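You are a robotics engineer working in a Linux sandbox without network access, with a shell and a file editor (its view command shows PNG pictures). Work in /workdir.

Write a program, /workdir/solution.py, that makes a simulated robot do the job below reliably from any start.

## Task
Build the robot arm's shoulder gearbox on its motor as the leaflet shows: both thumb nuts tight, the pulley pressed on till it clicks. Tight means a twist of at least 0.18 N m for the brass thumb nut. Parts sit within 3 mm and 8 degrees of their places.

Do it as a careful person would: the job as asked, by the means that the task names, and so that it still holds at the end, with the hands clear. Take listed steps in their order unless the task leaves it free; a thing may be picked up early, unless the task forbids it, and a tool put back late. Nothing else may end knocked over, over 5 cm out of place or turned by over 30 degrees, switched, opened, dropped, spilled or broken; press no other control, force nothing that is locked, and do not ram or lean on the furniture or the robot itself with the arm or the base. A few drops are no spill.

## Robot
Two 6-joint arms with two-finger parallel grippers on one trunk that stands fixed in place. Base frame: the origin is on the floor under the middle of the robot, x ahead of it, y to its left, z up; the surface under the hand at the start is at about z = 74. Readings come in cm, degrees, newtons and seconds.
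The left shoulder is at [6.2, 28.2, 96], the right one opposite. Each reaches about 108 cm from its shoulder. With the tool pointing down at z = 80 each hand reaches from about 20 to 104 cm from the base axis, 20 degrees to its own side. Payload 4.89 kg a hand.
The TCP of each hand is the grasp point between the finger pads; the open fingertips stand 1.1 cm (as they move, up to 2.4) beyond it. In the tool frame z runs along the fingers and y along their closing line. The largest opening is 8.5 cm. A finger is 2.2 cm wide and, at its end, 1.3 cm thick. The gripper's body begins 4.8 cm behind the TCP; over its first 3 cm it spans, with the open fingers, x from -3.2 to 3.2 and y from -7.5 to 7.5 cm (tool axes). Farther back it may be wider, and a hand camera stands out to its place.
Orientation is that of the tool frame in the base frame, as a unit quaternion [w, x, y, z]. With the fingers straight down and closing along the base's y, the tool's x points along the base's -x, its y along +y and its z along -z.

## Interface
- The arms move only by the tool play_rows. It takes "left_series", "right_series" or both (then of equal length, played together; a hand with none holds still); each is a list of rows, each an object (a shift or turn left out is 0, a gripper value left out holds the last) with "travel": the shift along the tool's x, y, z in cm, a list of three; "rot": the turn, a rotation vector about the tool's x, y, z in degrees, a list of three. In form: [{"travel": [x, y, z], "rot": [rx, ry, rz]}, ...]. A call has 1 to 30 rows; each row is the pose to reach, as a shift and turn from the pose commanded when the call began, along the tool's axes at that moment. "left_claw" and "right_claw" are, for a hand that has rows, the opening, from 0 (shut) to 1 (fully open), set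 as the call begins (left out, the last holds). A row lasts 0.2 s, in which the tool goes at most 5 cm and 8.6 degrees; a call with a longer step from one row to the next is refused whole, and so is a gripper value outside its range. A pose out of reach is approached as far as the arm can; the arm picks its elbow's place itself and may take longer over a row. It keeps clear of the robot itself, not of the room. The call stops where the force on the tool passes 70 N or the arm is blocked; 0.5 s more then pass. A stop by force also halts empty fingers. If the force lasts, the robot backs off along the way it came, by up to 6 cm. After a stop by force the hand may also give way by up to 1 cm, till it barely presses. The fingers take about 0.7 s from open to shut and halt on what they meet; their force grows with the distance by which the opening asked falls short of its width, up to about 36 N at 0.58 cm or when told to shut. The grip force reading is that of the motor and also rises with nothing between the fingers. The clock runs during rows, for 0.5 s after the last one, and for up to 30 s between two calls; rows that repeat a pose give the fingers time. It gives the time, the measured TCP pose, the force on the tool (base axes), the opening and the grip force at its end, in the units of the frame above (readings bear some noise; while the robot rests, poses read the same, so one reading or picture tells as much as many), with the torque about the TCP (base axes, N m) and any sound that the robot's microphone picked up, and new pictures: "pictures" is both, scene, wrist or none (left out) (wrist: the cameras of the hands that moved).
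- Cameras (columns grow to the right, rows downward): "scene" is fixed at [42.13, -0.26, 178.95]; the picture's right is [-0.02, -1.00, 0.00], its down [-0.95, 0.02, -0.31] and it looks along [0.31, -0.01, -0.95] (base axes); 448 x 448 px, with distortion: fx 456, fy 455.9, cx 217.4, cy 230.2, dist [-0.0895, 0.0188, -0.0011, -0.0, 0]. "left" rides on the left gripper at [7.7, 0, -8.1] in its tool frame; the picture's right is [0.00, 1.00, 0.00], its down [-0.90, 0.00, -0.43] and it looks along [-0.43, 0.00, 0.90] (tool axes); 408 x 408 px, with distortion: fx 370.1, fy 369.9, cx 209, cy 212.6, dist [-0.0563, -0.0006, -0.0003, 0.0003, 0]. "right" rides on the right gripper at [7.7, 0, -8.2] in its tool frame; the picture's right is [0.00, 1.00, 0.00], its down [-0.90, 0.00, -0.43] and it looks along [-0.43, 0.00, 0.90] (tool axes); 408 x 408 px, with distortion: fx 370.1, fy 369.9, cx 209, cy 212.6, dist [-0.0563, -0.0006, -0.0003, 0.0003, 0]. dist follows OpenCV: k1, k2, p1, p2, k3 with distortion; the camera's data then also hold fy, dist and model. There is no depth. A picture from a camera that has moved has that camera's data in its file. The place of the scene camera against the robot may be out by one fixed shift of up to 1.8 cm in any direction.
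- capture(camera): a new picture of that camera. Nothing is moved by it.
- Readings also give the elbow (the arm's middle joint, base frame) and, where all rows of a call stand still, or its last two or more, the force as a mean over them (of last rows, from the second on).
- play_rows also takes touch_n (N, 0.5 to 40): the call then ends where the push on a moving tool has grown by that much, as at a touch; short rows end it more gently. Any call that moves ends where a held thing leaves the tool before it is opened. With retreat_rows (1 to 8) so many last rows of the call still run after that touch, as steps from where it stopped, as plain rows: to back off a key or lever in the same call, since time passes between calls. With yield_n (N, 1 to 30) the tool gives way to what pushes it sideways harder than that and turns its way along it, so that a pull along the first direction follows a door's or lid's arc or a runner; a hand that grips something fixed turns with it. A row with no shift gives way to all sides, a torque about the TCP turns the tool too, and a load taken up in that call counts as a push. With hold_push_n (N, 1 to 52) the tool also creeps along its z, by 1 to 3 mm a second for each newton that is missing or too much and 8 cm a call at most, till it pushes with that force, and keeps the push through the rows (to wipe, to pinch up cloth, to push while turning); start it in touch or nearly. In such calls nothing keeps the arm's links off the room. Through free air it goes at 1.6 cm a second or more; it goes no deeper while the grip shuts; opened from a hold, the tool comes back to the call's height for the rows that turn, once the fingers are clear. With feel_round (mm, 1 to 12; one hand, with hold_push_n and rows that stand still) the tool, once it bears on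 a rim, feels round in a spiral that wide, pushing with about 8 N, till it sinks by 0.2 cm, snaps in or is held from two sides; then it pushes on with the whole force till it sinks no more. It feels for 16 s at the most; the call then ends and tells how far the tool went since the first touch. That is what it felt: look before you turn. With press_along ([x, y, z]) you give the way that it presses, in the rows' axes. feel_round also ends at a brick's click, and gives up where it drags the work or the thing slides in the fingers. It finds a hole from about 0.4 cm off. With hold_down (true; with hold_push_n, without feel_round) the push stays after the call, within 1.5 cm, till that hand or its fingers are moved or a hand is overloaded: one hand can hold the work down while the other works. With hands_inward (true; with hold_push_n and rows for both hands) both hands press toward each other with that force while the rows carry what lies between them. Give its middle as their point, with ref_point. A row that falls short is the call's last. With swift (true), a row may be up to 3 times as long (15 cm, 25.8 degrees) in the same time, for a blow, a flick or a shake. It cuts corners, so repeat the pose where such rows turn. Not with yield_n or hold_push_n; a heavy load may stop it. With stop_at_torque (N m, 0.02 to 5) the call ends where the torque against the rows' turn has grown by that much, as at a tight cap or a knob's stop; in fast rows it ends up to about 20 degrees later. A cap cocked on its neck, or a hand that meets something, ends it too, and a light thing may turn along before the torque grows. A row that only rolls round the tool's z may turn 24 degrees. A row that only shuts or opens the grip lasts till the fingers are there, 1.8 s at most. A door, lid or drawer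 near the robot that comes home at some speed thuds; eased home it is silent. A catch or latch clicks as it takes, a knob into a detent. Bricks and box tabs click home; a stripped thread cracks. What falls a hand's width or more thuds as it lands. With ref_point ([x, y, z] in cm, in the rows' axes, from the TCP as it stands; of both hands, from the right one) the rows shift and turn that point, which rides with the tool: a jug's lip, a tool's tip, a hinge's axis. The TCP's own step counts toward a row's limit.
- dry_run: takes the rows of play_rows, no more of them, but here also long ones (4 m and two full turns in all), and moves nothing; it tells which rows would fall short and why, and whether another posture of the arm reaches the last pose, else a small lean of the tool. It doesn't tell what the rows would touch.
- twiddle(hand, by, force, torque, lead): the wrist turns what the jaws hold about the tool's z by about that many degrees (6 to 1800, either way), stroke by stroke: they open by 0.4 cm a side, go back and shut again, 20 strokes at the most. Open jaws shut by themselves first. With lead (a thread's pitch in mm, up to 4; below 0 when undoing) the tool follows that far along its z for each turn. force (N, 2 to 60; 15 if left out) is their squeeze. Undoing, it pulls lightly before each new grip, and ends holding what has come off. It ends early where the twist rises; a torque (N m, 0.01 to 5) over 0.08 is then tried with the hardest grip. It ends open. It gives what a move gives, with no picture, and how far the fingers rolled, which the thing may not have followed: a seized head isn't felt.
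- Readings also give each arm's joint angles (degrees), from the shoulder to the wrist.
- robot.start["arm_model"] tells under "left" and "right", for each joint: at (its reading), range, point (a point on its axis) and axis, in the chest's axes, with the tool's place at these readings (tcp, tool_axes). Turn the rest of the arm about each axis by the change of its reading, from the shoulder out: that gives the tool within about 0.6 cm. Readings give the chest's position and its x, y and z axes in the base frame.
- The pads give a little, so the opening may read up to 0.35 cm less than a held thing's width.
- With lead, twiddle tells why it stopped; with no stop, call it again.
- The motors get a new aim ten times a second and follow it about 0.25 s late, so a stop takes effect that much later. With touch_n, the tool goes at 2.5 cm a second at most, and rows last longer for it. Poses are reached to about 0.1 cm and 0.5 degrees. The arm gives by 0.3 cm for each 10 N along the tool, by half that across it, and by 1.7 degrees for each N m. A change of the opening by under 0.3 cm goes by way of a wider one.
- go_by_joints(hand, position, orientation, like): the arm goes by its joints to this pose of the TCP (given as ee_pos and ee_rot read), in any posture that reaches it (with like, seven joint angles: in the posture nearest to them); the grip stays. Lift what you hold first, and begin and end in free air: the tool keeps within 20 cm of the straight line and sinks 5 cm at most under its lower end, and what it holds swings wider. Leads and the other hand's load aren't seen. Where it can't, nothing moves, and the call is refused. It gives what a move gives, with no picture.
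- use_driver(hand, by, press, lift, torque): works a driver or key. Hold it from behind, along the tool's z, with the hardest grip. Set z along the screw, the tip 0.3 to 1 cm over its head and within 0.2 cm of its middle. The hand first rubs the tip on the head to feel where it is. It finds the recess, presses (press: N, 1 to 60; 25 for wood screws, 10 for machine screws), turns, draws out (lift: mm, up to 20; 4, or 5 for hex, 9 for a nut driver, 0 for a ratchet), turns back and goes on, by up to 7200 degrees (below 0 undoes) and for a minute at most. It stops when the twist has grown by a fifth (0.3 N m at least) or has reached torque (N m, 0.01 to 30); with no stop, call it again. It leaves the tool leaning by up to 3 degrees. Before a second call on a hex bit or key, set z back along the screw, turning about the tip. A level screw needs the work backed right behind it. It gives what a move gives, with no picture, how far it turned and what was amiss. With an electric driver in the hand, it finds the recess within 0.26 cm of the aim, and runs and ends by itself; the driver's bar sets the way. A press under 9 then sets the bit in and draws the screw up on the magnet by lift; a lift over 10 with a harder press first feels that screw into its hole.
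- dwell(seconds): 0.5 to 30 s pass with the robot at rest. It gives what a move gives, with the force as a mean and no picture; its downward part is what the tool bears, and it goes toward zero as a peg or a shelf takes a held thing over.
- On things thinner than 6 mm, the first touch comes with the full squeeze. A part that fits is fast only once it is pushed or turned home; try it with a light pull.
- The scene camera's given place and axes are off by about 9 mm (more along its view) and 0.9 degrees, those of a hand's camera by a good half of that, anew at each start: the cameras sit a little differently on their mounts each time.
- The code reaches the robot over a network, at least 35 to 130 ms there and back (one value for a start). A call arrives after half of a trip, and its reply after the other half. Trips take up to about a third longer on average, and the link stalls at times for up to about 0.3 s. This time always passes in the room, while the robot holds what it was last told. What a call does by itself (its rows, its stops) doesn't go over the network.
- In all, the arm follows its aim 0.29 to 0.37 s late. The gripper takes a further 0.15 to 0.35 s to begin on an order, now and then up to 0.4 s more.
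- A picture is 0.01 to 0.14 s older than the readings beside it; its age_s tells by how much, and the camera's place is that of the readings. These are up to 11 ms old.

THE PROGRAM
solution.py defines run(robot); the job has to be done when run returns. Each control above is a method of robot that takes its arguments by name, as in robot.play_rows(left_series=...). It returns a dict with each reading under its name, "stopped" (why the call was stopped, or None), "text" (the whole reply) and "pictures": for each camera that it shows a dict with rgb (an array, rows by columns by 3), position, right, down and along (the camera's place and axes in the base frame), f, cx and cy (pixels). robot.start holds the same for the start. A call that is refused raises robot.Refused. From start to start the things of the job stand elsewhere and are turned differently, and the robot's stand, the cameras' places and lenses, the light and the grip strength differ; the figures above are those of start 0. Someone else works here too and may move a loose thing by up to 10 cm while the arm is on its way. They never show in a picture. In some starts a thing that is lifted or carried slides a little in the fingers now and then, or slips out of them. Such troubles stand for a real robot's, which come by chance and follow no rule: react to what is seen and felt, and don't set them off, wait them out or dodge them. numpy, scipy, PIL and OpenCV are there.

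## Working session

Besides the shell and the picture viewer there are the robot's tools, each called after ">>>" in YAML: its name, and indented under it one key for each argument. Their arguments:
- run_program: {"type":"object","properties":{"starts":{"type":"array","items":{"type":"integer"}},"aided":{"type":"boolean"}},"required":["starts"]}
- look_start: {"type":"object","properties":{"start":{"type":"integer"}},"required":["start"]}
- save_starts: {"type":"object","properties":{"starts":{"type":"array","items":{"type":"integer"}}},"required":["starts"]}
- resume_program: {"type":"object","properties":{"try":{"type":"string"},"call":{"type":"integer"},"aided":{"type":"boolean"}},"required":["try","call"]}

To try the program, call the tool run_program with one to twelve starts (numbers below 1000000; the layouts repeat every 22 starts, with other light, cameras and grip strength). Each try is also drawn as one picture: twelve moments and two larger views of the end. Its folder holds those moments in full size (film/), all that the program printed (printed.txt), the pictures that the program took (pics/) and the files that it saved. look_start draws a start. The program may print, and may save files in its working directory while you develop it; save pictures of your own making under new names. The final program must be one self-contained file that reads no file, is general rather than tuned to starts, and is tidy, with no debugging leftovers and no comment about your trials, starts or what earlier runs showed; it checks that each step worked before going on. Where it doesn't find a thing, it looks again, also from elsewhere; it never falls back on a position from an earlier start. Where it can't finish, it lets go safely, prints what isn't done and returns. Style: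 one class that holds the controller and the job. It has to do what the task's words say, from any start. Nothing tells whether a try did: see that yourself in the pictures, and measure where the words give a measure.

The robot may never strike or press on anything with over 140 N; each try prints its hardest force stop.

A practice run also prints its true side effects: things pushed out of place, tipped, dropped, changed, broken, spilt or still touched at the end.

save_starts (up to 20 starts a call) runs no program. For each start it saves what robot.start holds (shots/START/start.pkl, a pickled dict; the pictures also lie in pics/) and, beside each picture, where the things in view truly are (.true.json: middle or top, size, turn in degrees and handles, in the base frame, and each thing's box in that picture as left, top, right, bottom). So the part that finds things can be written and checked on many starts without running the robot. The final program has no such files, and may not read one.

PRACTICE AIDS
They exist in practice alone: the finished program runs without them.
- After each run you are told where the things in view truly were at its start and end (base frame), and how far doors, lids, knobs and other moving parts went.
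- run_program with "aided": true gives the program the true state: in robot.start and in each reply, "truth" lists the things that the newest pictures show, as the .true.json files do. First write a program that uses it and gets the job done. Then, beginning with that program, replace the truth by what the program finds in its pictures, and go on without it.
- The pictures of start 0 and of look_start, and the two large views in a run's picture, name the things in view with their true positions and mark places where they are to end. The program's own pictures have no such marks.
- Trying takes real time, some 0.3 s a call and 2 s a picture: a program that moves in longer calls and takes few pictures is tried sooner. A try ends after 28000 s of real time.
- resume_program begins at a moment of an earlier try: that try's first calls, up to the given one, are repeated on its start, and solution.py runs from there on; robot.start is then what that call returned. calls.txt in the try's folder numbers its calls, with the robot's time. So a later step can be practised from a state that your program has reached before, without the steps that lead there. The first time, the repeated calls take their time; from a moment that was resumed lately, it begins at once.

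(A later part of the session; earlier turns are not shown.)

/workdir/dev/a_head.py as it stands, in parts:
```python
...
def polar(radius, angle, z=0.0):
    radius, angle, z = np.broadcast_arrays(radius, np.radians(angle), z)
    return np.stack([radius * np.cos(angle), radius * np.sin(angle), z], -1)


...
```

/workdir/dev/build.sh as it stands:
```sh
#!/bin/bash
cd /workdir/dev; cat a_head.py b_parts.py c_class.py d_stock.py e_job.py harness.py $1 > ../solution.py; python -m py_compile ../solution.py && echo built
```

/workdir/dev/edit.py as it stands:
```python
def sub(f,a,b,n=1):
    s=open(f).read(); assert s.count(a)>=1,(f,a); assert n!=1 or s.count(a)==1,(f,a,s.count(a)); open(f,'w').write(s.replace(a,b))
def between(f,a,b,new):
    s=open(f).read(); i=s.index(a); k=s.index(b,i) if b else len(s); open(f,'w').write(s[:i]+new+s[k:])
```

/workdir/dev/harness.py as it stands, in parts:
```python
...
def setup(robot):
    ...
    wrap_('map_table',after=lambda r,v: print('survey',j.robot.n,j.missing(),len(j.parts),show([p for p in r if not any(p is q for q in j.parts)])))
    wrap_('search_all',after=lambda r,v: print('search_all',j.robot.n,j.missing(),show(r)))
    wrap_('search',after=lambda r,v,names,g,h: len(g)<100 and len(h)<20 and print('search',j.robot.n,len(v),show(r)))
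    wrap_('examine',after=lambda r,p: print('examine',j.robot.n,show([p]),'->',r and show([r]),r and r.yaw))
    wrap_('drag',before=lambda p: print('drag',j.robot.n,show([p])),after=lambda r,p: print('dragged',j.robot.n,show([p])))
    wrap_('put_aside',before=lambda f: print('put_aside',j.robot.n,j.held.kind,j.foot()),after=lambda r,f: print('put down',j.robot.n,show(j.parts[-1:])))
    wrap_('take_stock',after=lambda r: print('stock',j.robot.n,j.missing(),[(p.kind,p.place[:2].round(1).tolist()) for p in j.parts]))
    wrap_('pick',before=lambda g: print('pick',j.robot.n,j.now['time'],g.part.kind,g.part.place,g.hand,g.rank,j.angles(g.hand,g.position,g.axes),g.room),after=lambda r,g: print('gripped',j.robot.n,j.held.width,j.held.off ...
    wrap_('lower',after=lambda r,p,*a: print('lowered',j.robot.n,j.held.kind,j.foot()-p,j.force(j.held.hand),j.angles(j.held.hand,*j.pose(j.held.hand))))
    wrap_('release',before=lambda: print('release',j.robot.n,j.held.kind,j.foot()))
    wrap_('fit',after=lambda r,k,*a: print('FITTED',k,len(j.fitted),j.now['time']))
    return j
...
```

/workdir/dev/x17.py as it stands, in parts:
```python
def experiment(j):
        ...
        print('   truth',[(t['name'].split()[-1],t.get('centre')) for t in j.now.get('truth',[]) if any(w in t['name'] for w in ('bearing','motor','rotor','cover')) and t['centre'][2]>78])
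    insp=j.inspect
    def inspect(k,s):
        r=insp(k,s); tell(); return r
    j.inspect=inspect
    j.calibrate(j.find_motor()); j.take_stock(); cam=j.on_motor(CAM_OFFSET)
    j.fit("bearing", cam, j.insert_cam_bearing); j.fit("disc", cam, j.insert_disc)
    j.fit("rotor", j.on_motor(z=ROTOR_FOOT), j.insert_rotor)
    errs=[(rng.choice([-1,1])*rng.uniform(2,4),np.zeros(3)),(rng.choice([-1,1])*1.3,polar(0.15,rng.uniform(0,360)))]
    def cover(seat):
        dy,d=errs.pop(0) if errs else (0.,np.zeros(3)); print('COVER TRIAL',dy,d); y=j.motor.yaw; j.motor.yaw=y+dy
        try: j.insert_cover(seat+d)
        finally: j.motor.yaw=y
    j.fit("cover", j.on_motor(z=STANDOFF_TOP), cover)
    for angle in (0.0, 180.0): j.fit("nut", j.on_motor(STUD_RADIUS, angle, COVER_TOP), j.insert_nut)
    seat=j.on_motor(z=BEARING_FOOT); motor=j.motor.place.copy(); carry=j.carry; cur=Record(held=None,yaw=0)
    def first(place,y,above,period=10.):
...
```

```bash
cd /workdir/dev; tail -25 ../runs/049_start321/out.txt | cut -c1-200; for d in ../runs/049_start*; do echo "== $d"; sed -n '/COVER TRIAL/,$p' $d/out.txt | grep -v "^locate\|^pick\|^gripped\|^put\|^release\|^  File\|^    [a-zA-Z^~]" | cut -c1-170; done
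```

```text
in hand 217 cover [80.75  0.07 88.27] [-0.02 -0.03  0.  ] 91.21 0.5 0.4
   #229 t=414.2 play_rows l {'touch_n': 8.0} pos=[80.9, 0.05, 85.91] F=[0.6, 0.2, 1.3] w=3.37 | stopped in row 3 (left hand): TOUCH
Traceback (most recent call last):
  File "solution.py", line 1628, in run
    try: experiment(j)
         ~~~~~~~~~~^^^
  File "solution.py", line 1646, in experiment
    j.fit("cover", j.on_motor(z=STANDOFF_TOP), cover)
    ~~~~~^^^^^^^^^^^^^^^^^^^^^^^^^^^^^^^^^^^^^^^^^^^^
  File "solution.py", line 1608, in g
    r=f(*a,**k)
  File "solution.py", line 1415, in fit
    insert(seat)
    ~~~~~~^^^^^^
  File "solution.py", line 1644, in cover
    try: j.insert_cover(seat+d)
         ~~~~~~~~~~~~~~^^^^^^^^
  File "solution.py", line 1477, in insert_cover
    self.lower(seat, self.carry(seat, self.motor.yaw, SHAFT_TOP - STANDOFF_TOP + 0.4, 180.0), spirals=())
    ~~~~~~~~~~^^^^^^^^^^^^^^^^^^^^^^^^^^^^^^^^^^^^^^^^^^^^^^^^^^^^^^^^^^^^^^^^^^^^^^^^^^^^^^^^^^^^^^^^^^^
  File "solution.py", line 1609, in g
    if after: after(r,*a,**k)
              ~~~~~^^^^^^^^^^
TypeError: setup.<locals>.<lambda>() got an unexpected keyword argument 'spirals'

== ../runs/049_start1039
COVER TRIAL 3.91 [0. 0. 0.]
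in hand 207 cover [81.    0.05 88.34] [0.   0.02 0.  ] 93.43 0.71 0.53
   #216 t=418.7 play_rows l {'touch_n': 8.0} pos=[81.19, 0.0, 87.84] F=[-0.2, -0.1, 0.7] w=3.33 | stopped in row 3 (left hand): TOUCH
Trouble: the cover did not go into its seat.
   #221 t=430.6 play_rows l {'touch_n': 3.0} pos=[81.12, 20.97, 77.2] F=[1.0, -0.3, 1.2] w=3.33 | stopped in row 3 (left hand): TOUCH
in hand 234 cover [81.03 21.01 74.03] [0.   0.01 0.  ] 60.34 0.74 0.55
COVER TRIAL -1.3 [ 0.14 -0.06  0.  ]
in hand 237 cover [81.19 -0.   88.44] [-0.    0.02  0.  ] 88.22 0.74 0.53
   #248 t=475.5 play_rows l {'touch_n': 8.0} pos=[81.06, -0.03, 86.05] F=[0.0, 0.5, 0.5] w=3.32 | stopped in row 3 (left hand): TOUCH
Traceback (most recent call last):
TypeError: setup.<locals>.<lambda>() got an unexpected keyword argument 'spirals'

== ../runs/049_start1061
COVER TRIAL 2.56 [0. 0. 0.]
in hand 205 cover [81.15  0.08 88.33] [-0.09 -0.11  0.  ] 92.3 0.76 0.44
   #213 t=413.6 play_rows l {'touch_n': 8.0} pos=[81.09, 0.04, 87.84] F=[-0.5, -0.3, 0.2] w=3.34 | stopped in row 3 (left hand): TOUCH
Trouble: the cover did not go into its seat.
in hand 231 cover [80.97 20.95 74.  ] [-0.   -0.01  0.  ] 60.52 0.74 0.49
COVER TRIAL -1.3 [0.11 0.1  0.  ]
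in hand 234 cover [81.11  0.08 88.36] [-0.05 -0.09  0.  ] 88.75 0.72 0.41
Trouble: the cover did not go into its seat.
   #249 t=480.3 play_rows l {'touch_n': 3.0} pos=[80.99, 20.97, 77.12] F=[-0.7, -0.1, 0.8] w=3.32 | stopped in row 3 (left hand): TOUCH
in hand 262 cover [81. 21. 74.] [-0.    0.02  0.  ] 61.51 0.73 0.57
COVER TRIAL 0.0 [0. 0. 0.]
in hand 265 cover [81.06 -0.11 88.24] [-0.02  0.02  0.  ] 90.57 0.78 0.53
   #276 t=525.2 play_rows l {'touch_n': 8.0} pos=[81.07, -0.0, 85.94] F=[-1.0, 1.0, 1.1] w=3.32 | stopped in row 3 (left hand): TOUCH
Traceback (most recent call last):
TypeError: setup.<locals>.<lambda>() got an unexpected keyword argument 'spirals'

== ../runs/049_start1074
COVER TRIAL -3.67 [0. 0. 0.]
in hand 187 cover [81.05 -0.09 88.05] [-0.04  0.06  0.  ] 86.55 0.75 0.38
   #196 t=357.4 play_rows l {'touch_n': 8.0} pos=[81.01, -0.04, 87.74] F=[0.9, 0.1, 0.7] w=3.35 | stopped in row 3 (left hand): TOUCH
Trouble: the cover did not go into its seat.
   #201 t=369.1 play_rows l {'touch_n': 3.0} pos=[80.95, 21.05, 77.07] F=[0.6, -0.4, 1.0] w=3.35 | stopped in row 3 (left hand): TOUCH
in hand 214 cover [80.93 21.12 73.99] [-0.02 -0.02  0.  ] 150.69 0.82 0.47
COVER TRIAL -1.3 [-0.15  0.04  0.  ]
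in hand 217 cover [80.83  0.1  88.53] [-0.04  0.03  0.  ] 89.24 0.73 0.51
Traceback (most recent call last):
TypeError: setup.<locals>.<lambda>() got an unexpected keyword argument 'spirals'

== ../runs/049_start120
COVER TRIAL 3.91 [0. 0. 0.]
in hand 181 cover [86.05  4.85 88.16] [-0.06  0.04  0.  ] 94.3 0.68 0.38
Trouble: the cover did not go into its seat.
   #196 t=358.5 play_rows l {'touch_n': 3.0} pos=[86.04, 25.45, 77.09] F=[0.0, -0.3, -0.1] w=3.36 | stopped in row 3 (left hand): TOUCH
in hand 209 cover [86.01 25.53 73.97] [ 0.04 -0.05  0.  ] 149.58 0.61 0.47
COVER TRIAL 1.3 [-0.08 -0.12  0.  ]
in hand 212 cover [85.94  4.94 88.24] [-0.06 -0.05  0.  ] 90.68 0.65 0.41
   #220 t=399.7 play_rows l {'touch_n': 8.0} pos=[85.91, 4.85, 87.73] F=[0.7, -0.2, 0.8] w=3.41 | stopped in row 3 (left hand): TOUCH
Trouble: the cover did not go into its seat.
   #225 t=411.7 play_rows l {'touch_n': 3.0} pos=[85.99, 25.52, 77.05] F=[-0.5, -0.3, 0.0] w=3.41 | stopped in row 3 (left hand): TOUCH
in hand 238 cover [86.01 25.5  73.97] [ 0.02 -0.05  0.  ] 149.85 0.63 0.42
COVER TRIAL 0.0 [0. 0. 0.]
in hand 241 cover [86.01  5.03 88.24] [-0.09 -0.03  0.  ] 89.05 0.59 0.35
Traceback (most recent call last):
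TypeError: setup.<locals>.<lambda>() got an unexpected keyword argument 'spirals'

== ../runs/049_start240
COVER TRIAL 2.7 [0. 0. 0.]
in hand 203 cover [86.11  9.89 88.33] [-0.12  0.03  0.  ] 98.52 0.64 0.45
Trouble: the cover slid in the fingers.
   #209 t=377.4 play_rows l {'touch_n': 3.0} pos=[74.0, 31.44, 77.15] F=[0.5, -0.1, 0.2] w=3.32 | stopped in row 3 (left hand): TOUCH
in hand 222 cover [73.97 31.45 74.  ] [-0.04  0.08  0.  ] 65.98 0.59 0.44
COVER TRIAL 1.3 [ 0.15 -0.03  0.  ]
in hand 225 cover [86.12  9.88 88.39] [-0.03  0.05  0.  ] 91.13 0.63 0.42
   #235 t=416.5 play_rows l {'touch_n': 8.0} pos=[86.27, 10.08, 86.97] F=[0.7, 2.5, 2.2] w=3.41 | stopped in row 4 (left hand): TOUCH
Trouble: the cover did not go into its seat.
   #241 t=428.6 play_rows l {'touch_n': 3.0} pos=[73.94, 31.54, 77.12] F=[0.5, -1.1, -0.1] w=3.34 | stopped in row 2 (left hand): TOUCH
in hand 254 cover [73.94 31.65 74.  ] [-0.01  0.02  0.  ] 75.34 0.85 0.55
COVER TRIAL 0.0 [0. 0. 0.]
in hand 257 cover [85.98 10.06 88.22] [-0.02  0.06  0.  ] 89.93 0.72 0.42
   #269 t=470.1 play_rows l {'touch_n': 8.0} pos=[86.13, 10.0, 86.1] F=[0.4, 0.2, 0.5] w=3.25 | stopped in row 3 (left hand): TOUCH
Traceback (most recent call last):
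TypeError: setup.<locals>.<lambda>() got an unexpected keyword argument 'spirals'

== ../runs/049_start243
COVER TRIAL 2.52 [0. 0. 0.]
in hand 205 cover [81.07 -0.12 88.32] [-0.04  0.02  0.  ] 92.73 0.81 0.51
   #213 t=398.6 play_rows l {'touch_n': 8.0} pos=[80.91, 0.12, 87.81] F=[0.1, -0.2, -0.1] w=3.31 | stopped in row 3 (left hand): TOUCH
Trouble: the cover did not go into its seat.
   #218 t=410.8 play_rows l {'touch_n': 3.0} pos=[77.73, 21.04, 77.15] F=[0.0, 0.0, -0.6] w=3.31 | stopped in row 3 (left hand): TOUCH
in hand 231 cover [77.88 20.95 74.  ] [-0.04  0.    0.  ] 165.0 0.9 0.55
COVER TRIAL -1.3 [-0.14 -0.05  0.  ]
in hand 234 cover [80.7  -0.   88.29] [-0.01  0.06  0.  ] 88.91 0.87 0.66
Trouble: the cover did not go into its seat.
   #248 t=465.5 play_rows l {'touch_n': 3.0} pos=[77.96, 20.96, 77.08] F=[0.3, 0.2, -0.2] w=3.37 | stopped in row 3 (left hand): TOUCH
in hand 261 cover [77.84 20.81 74.  ] [ 0.02 -0.    0.  ] 164.45 0.9 0.68
COVER TRIAL 0.0 [0. 0. 0.]
in hand 264 cover [80.93 -0.01 88.1 ] [-0.02  0.    0.  ] 90.28 0.81 0.57
   #276 t=512.8 play_rows l {'touch_n': 8.0} pos=[80.97, -0.05, 86.03] F=[0.4, 0.8, 0.8] w=3.37 | stopped in row 3 (left hand): TOUCH
Traceback (most recent call last):
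TypeError: setup.<locals>.<lambda>() got an unexpected keyword argument 'spirals'

== ../runs/049_start253
COVER TRIAL 3.81 [0. 0. 0.]
in hand 221 cover [80.93  9.99 88.37] [ 0.01 -0.02  0.  ] 93.88 0.63 0.47
   #229 t=412.4 play_rows l {'touch_n': 8.0} pos=[81.01, 9.94, 87.85] F=[0.4, -0.7, 1.7] w=3.35 | stopped in row 3 (left hand): TOUCH
Trouble: the cover did not go into its seat.
   #234 t=424.0 play_rows l {'touch_n': 3.0} pos=[80.98, 30.05, 77.18] F=[1.6, 0.0, 0.2] w=3.35 | stopped in row 3 (left hand): TOUCH
in hand 247 cover [80.98 30.07 74.01] [-0.01  0.02  0.  ] -0.23 0.71 0.46
COVER TRIAL -1.3 [0.02 0.15 0.  ]
in hand 250 cover [81.05 10.09 88.22] [0.   0.03 0.  ] 88.51 0.67 0.51
   #259 t=464.2 play_rows l {'touch_n': 8.0} pos=[81.07, 10.04, 87.65] F=[1.3, -2.9, -0.4] w=3.4 | stopped in row 3 (left hand): TOUCH
Trouble: the cover did not go into its seat.
   #265 t=477.2 play_rows l {'touch_n': 3.0} pos=[80.97, 29.92, 77.11] F=[-0.9, 0.1, 1.1] w=3.4 | stopped in row 3 (left hand): TOUCH
in hand 278 cover [81.07 30.02 74.01] [-0.02  0.02  0.  ] 0.89 0.71 0.4
COVER TRIAL 0.0 [0. 0. 0.]
in hand 281 cover [80.85  9.94 88.28] [0.01 0.03 0.  ] 89.78 0.65 0.4
   #293 t=522.1 play_rows l {'touch_n': 8.0} pos=[81.04, 10.03, 86.05] F=[0.6, 0.0, 0.3] w=3.43 | stopped in row 3 (left hand): TOUCH
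Traceback (most recent call last):
TypeError: setup.<locals>.<lambda>() got an unexpected keyword argument 'spirals'

== ../runs/049_start315
COVER TRIAL -2.46 [0. 0. 0.]
in hand 207 cover [86.    9.85 88.3 ] [-0.01  0.05  0.  ] 81.16 0.79 0.59
Trouble: the cover slid in the fingers.
   #213 t=379.0 play_rows l {'touch_n': 3.0} pos=[96.47, 32.99, 77.15] F=[-0.2, 0.5, 0.8] w=3.38 | stopped in row 3 (left hand): TOUCH
in hand 226 cover [96.47 33.   73.99] [-0.02 -0.01  0.  ] 173.44 0.81 0.56
COVER TRIAL 1.3 [ 0.12 -0.09  0.  ]
in hand 229 cover [86.14  9.96 88.3 ] [-0.02  0.03  0.  ] 91.16 0.79 0.71
   #235 t=413.7 play_rows l {'touch_n': 8.0} pos=[86.18, 9.97, 89.45] F=[-0.1, 1.2, 1.3] w=3.38 | stopped in row 3 (left hand): TOUCH
Trouble: the cover did not go into its seat.
   #241 t=426.2 play_rows l {'touch_n': 3.0} pos=[96.4, 33.03, 77.17] F=[-1.3, -0.1, -0.4] w=3.38 | stopped in row 3 (left hand): TOUCH
in hand 254 cover [96.47 33.11 73.99] [ 0.01 -0.01  0.  ] -0.14 0.84 0.53
COVER TRIAL 0.0 [0. 0. 0.]
in hand 257 cover [85.94 10.04 88.43] [-0.01 -0.01  0.  ] 90.15 0.73 0.62
Traceback (most recent call last):
TypeError: setup.<locals>.<lambda>() got an unexpected keyword argument 'spirals'

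== ../runs/049_start318
COVER TRIAL -3.43 [0. 0. 0.]
in hand 181 cover [86.1   4.98 88.2 ] [-0.05  0.02  0.  ] 86.43 0.76 0.53
   #189 t=330.1 play_rows l {'touch_n': 8.0} pos=[86.03, 5.07, 87.82] F=[0.1, -0.1, 1.1] w=3.37 | stopped in row 3 (left hand): TOUCH
Trouble: the cover did not go into its seat.
   #195 t=342.6 play_rows l {'touch_n': 3.0} pos=[86.01, 25.53, 77.15] F=[0.1, 0.1, 1.1] w=3.31 | stopped in row 3 (left hand): TOUCH
in hand 208 cover [86.   25.49 73.99] [ 0.04 -0.03  0.  ] 152.59 0.67 0.56
COVER TRIAL -1.3 [ 0.04 -0.15  0.  ]
   #210 t=367.7 play_rows l {} pos=[86.04, 20.42, 86.81] F=[-0.4, 0.9, -1.4] w=0.0 | stopped in row 10 (left hand): the held thing left the tool; the commanded pose is no
Trouble: the cover slipped out of the fingers.
inspect 215 cover [86.01  5.01 82.79] [-0.23 -0.55  0.  ] 87.57 0.16 0.33
inspect 217 cover [86.01  5.01 82.79] [-0.27  0.61  0.  ] 93.14 0.16 0.26
inspect 219 cover [86.01  5.01 82.79] [0.6  0.43 0.  ] 88.09 0.15 0.3
   truth [('bearing', [86.0, 4.7, 81.0]), ('rotor', [86.0, 5.0, 83.5]), ('motor', [86.0, 5.0, 79.3])]
survey 240 set() 12 []
stock 240 set() [('nut', [96.5, 12.0]), ('cover', [86.0, 23.7]), ('nut', [69.8, -15.3]), ('bearing', [77.3, -1.6]), ('pulley', [90.4, -29.8]), ('pin', [73.4, 6.0]), ('pin
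in hand 252 cover [86.05 23.77 73.99] [-0.03 -0.02  0.  ] 152.45 0.68 0.61
COVER TRIAL 0.0 [0. 0. 0.]
in hand 255 cover [86.12  5.08 88.36] [-0.04  0.03  0.  ] 90.07 0.65 0.51
   #267 t=478.4 play_rows l {'touch_n': 8.0} pos=[86.06, 5.0, 86.07] F=[0.3, 0.0, 0.1] w=3.38 | stopped in row 3 (left hand): TOUCH
Traceback (most recent call last):
TypeError: setup.<locals>.<lambda>() got an unexpected keyword argument 'spirals'

== ../runs/049_start320
COVER TRIAL 2.84 [0. 0. 0.]
in hand 236 cover [80.97 15.01 88.22] [-0.01  0.04  0.  ] 92.36 0.73 0.57
   #244 t=454.9 play_rows l {'touch_n': 8.0} pos=[80.97, 15.07, 87.83] F=[0.0, 1.2, 0.6] w=3.36 | stopped in row 3 (left hand): TOUCH
Trouble: the cover did not go into its seat.
   #250 t=467.3 play_rows l {'touch_n': 3.0} pos=[81.03, 36.05, 77.16] F=[0.2, -0.7, -0.1] w=3.36 | stopped in row 3 (left hand): TOUCH
in hand 263 cover [80.98 36.03 74.  ] [-0.    0.03  0.  ] 74.8 0.66 0.55
COVER TRIAL -1.3 [0.14 0.05 0.  ]
in hand 266 cover [81.11 15.01 88.17] [-0.02  0.04  0.  ] 88.6 0.69 0.57
   #275 t=506.9 play_rows l {'touch_n': 8.0} pos=[81.12, 15.05, 87.7] F=[0.3, -0.4, 0.1] w=3.38 | stopped in row 3 (left hand): TOUCH
Trouble: the cover did not go into its seat.
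   #280 t=518.1 play_rows l {'touch_n': 3.0} pos=[80.93, 36.01, 77.09] F=[0.8, 0.4, -0.1] w=3.38 | stopped in row 3 (left hand): TOUCH
in hand 293 cover [80.97 36.07 74.  ] [-0.02  0.02  0.  ] 75.26 0.69 0.56
Trouble: the cover slipped out of the fingers.
inspect 299 cover [80.99 15.01 82.8 ] [0.54 0.25 0.  ] 23.96 0.19 0.3
inspect 301 cover [80.99 15.01 82.8 ] [0.72 0.19 0.  ] 12.44 0.19 0.3
inspect 303 cover [80.99 15.01 82.8 ] [-0.47 -0.5   0.  ] 88.16 0.11 0.3
   truth [('bearing', [81.0, 14.7, 81.0]), ('rotor', [81.0, 15.0, 83.5]), ('motor', [81.0, 15.0, 79.3])]
survey 324 {'pin'} 11 [('lying pin', [75.3, -16.5, 0.0], 0.93)]
stock 327 set() [('bearing', [71.8, 20.0]), ('nut', [82.5, -17.5]), ('cover', [81.0, 36.2]), ('pulley', [92.4, 19.2]), ('nut', [66.6, -13.6]), ('pin', [65.2, -0.3]), ('pi
in hand 339 cover [80.94 36.05 74.  ] [-0.01  0.03  0.  ] 78.33 0.71 0.57
COVER TRIAL 0.0 [0. 0. 0.]
in hand 342 cover [80.99 14.93 88.24] [-0.01  0.04  0.  ] 89.63 0.71 0.55
   #354 t=658.6 play_rows l {'touch_n': 8.0} pos=[80.88, 15.02, 86.1] F=[-0.2, -0.3, 0.7] w=3.36 | stopped in row 3 (left hand): TOUCH
Traceback (most recent call last):
TypeError: setup.<locals>.<lambda>() got an unexpected keyword argument 'spirals'

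== ../runs/049_start321
COVER TRIAL 3.19 [0. 0. 0.]
in hand 188 cover [81.1  -0.08 88.34] [-0.03  0.01  0.  ] 93.21 0.51 0.33
   #196 t=357.5 play_rows l {'touch_n': 8.0} pos=[80.92, 0.04, 87.7] F=[-0.1, 0.2, 1.6] w=3.39 | stopped in row 3 (left hand): TOUCH
Trouble: the cover did not go into its seat.
   #201 t=369.2 play_rows l {'touch_n': 3.0} pos=[80.93, 20.99, 77.05] F=[0.2, 0.6, 0.2] w=3.39 | stopped in row 3 (left hand): TOUCH
in hand 214 cover [80.95 21.04 73.95] [ 0.02 -0.02  0.  ] 164.87 0.53 0.39
COVER TRIAL 1.3 [-0.15  0.03  0.  ]
in hand 217 cover [80.75  0.07 88.27] [-0.02 -0.03  0.  ] 91.21 0.5 0.4
   #229 t=414.2 play_rows l {'touch_n': 8.0} pos=[80.9, 0.05, 85.91] F=[0.6, 0.2, 1.3] w=3.37 | stopped in row 3 (left hand): TOUCH
Traceback (most recent call last):
TypeError: setup.<locals>.<lambda>() got an unexpected keyword argument 'spirals'

== ../runs/049_start353
COVER TRIAL 3.49 [0. 0. 0.]
in hand 231 cover [81.02 -0.03 88.33] [-0.02 -0.01  0.  ] 93.93 0.8 0.5
   #239 t=429.5 play_rows l {'touch_n': 8.0} pos=[81.02, 0.01, 87.72] F=[0.6, -0.4, -0.2] w=3.28 | stopped in row 3 (left hand): TOUCH
Trouble: the cover did not go into its seat.
   #244 t=440.4 play_rows l {'touch_n': 3.0} pos=[77.97, 21.0, 77.07] F=[0.3, 0.4, -0.1] w=3.28 | stopped in row 3 (left hand): TOUCH
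in hand 257 cover [77.98 21.09 73.99] [-0.01  0.    0.  ] 164.93 0.89 0.59
COVER TRIAL 1.3 [-0.13 -0.07  0.  ]
in hand 260 cover [80.78 -0.05 88.3 ] [-0.01  0.    0.  ] 89.07 0.87 0.61
Trouble: the cover slid in the fingers.
   #265 t=479.4 play_rows l {'touch_n': 3.0} pos=[77.99, 20.98, 77.17] F=[-0.2, -0.2, 0.6] w=3.36 | stopped in row 3 (left hand): TOUCH
in hand 278 cover [77.93 21.04 73.99] [ 0.03 -0.02  0.  ] 162.21 0.87 0.72
COVER TRIAL 0.0 [0. 0. 0.]
in hand 281 cover [80.89  0.14 88.38] [-0.01 -0.04  0.  ] 90.19 0.82 0.84
Traceback (most recent call last):
TypeError: setup.<locals>.<lambda>() got an unexpected keyword argument 'spirals'
```

```bash
cd /workdir/dev; python - <<'E'
from edit import *
sub('harness.py',"after=lambda r,p,*a: print('lowered'","after=lambda r,p,*a,**k: print('lowered'")
sub('x17.py',"errs=[(rng.choice([-1,1])*rng.uniform(2,4),np.zeros(3)),(rng.choice([-1,1])*1.3,polar(0.15,rng.uniform(0,360)))]","errs=[]")
E
./build.sh x17.py
```

```text
built
```

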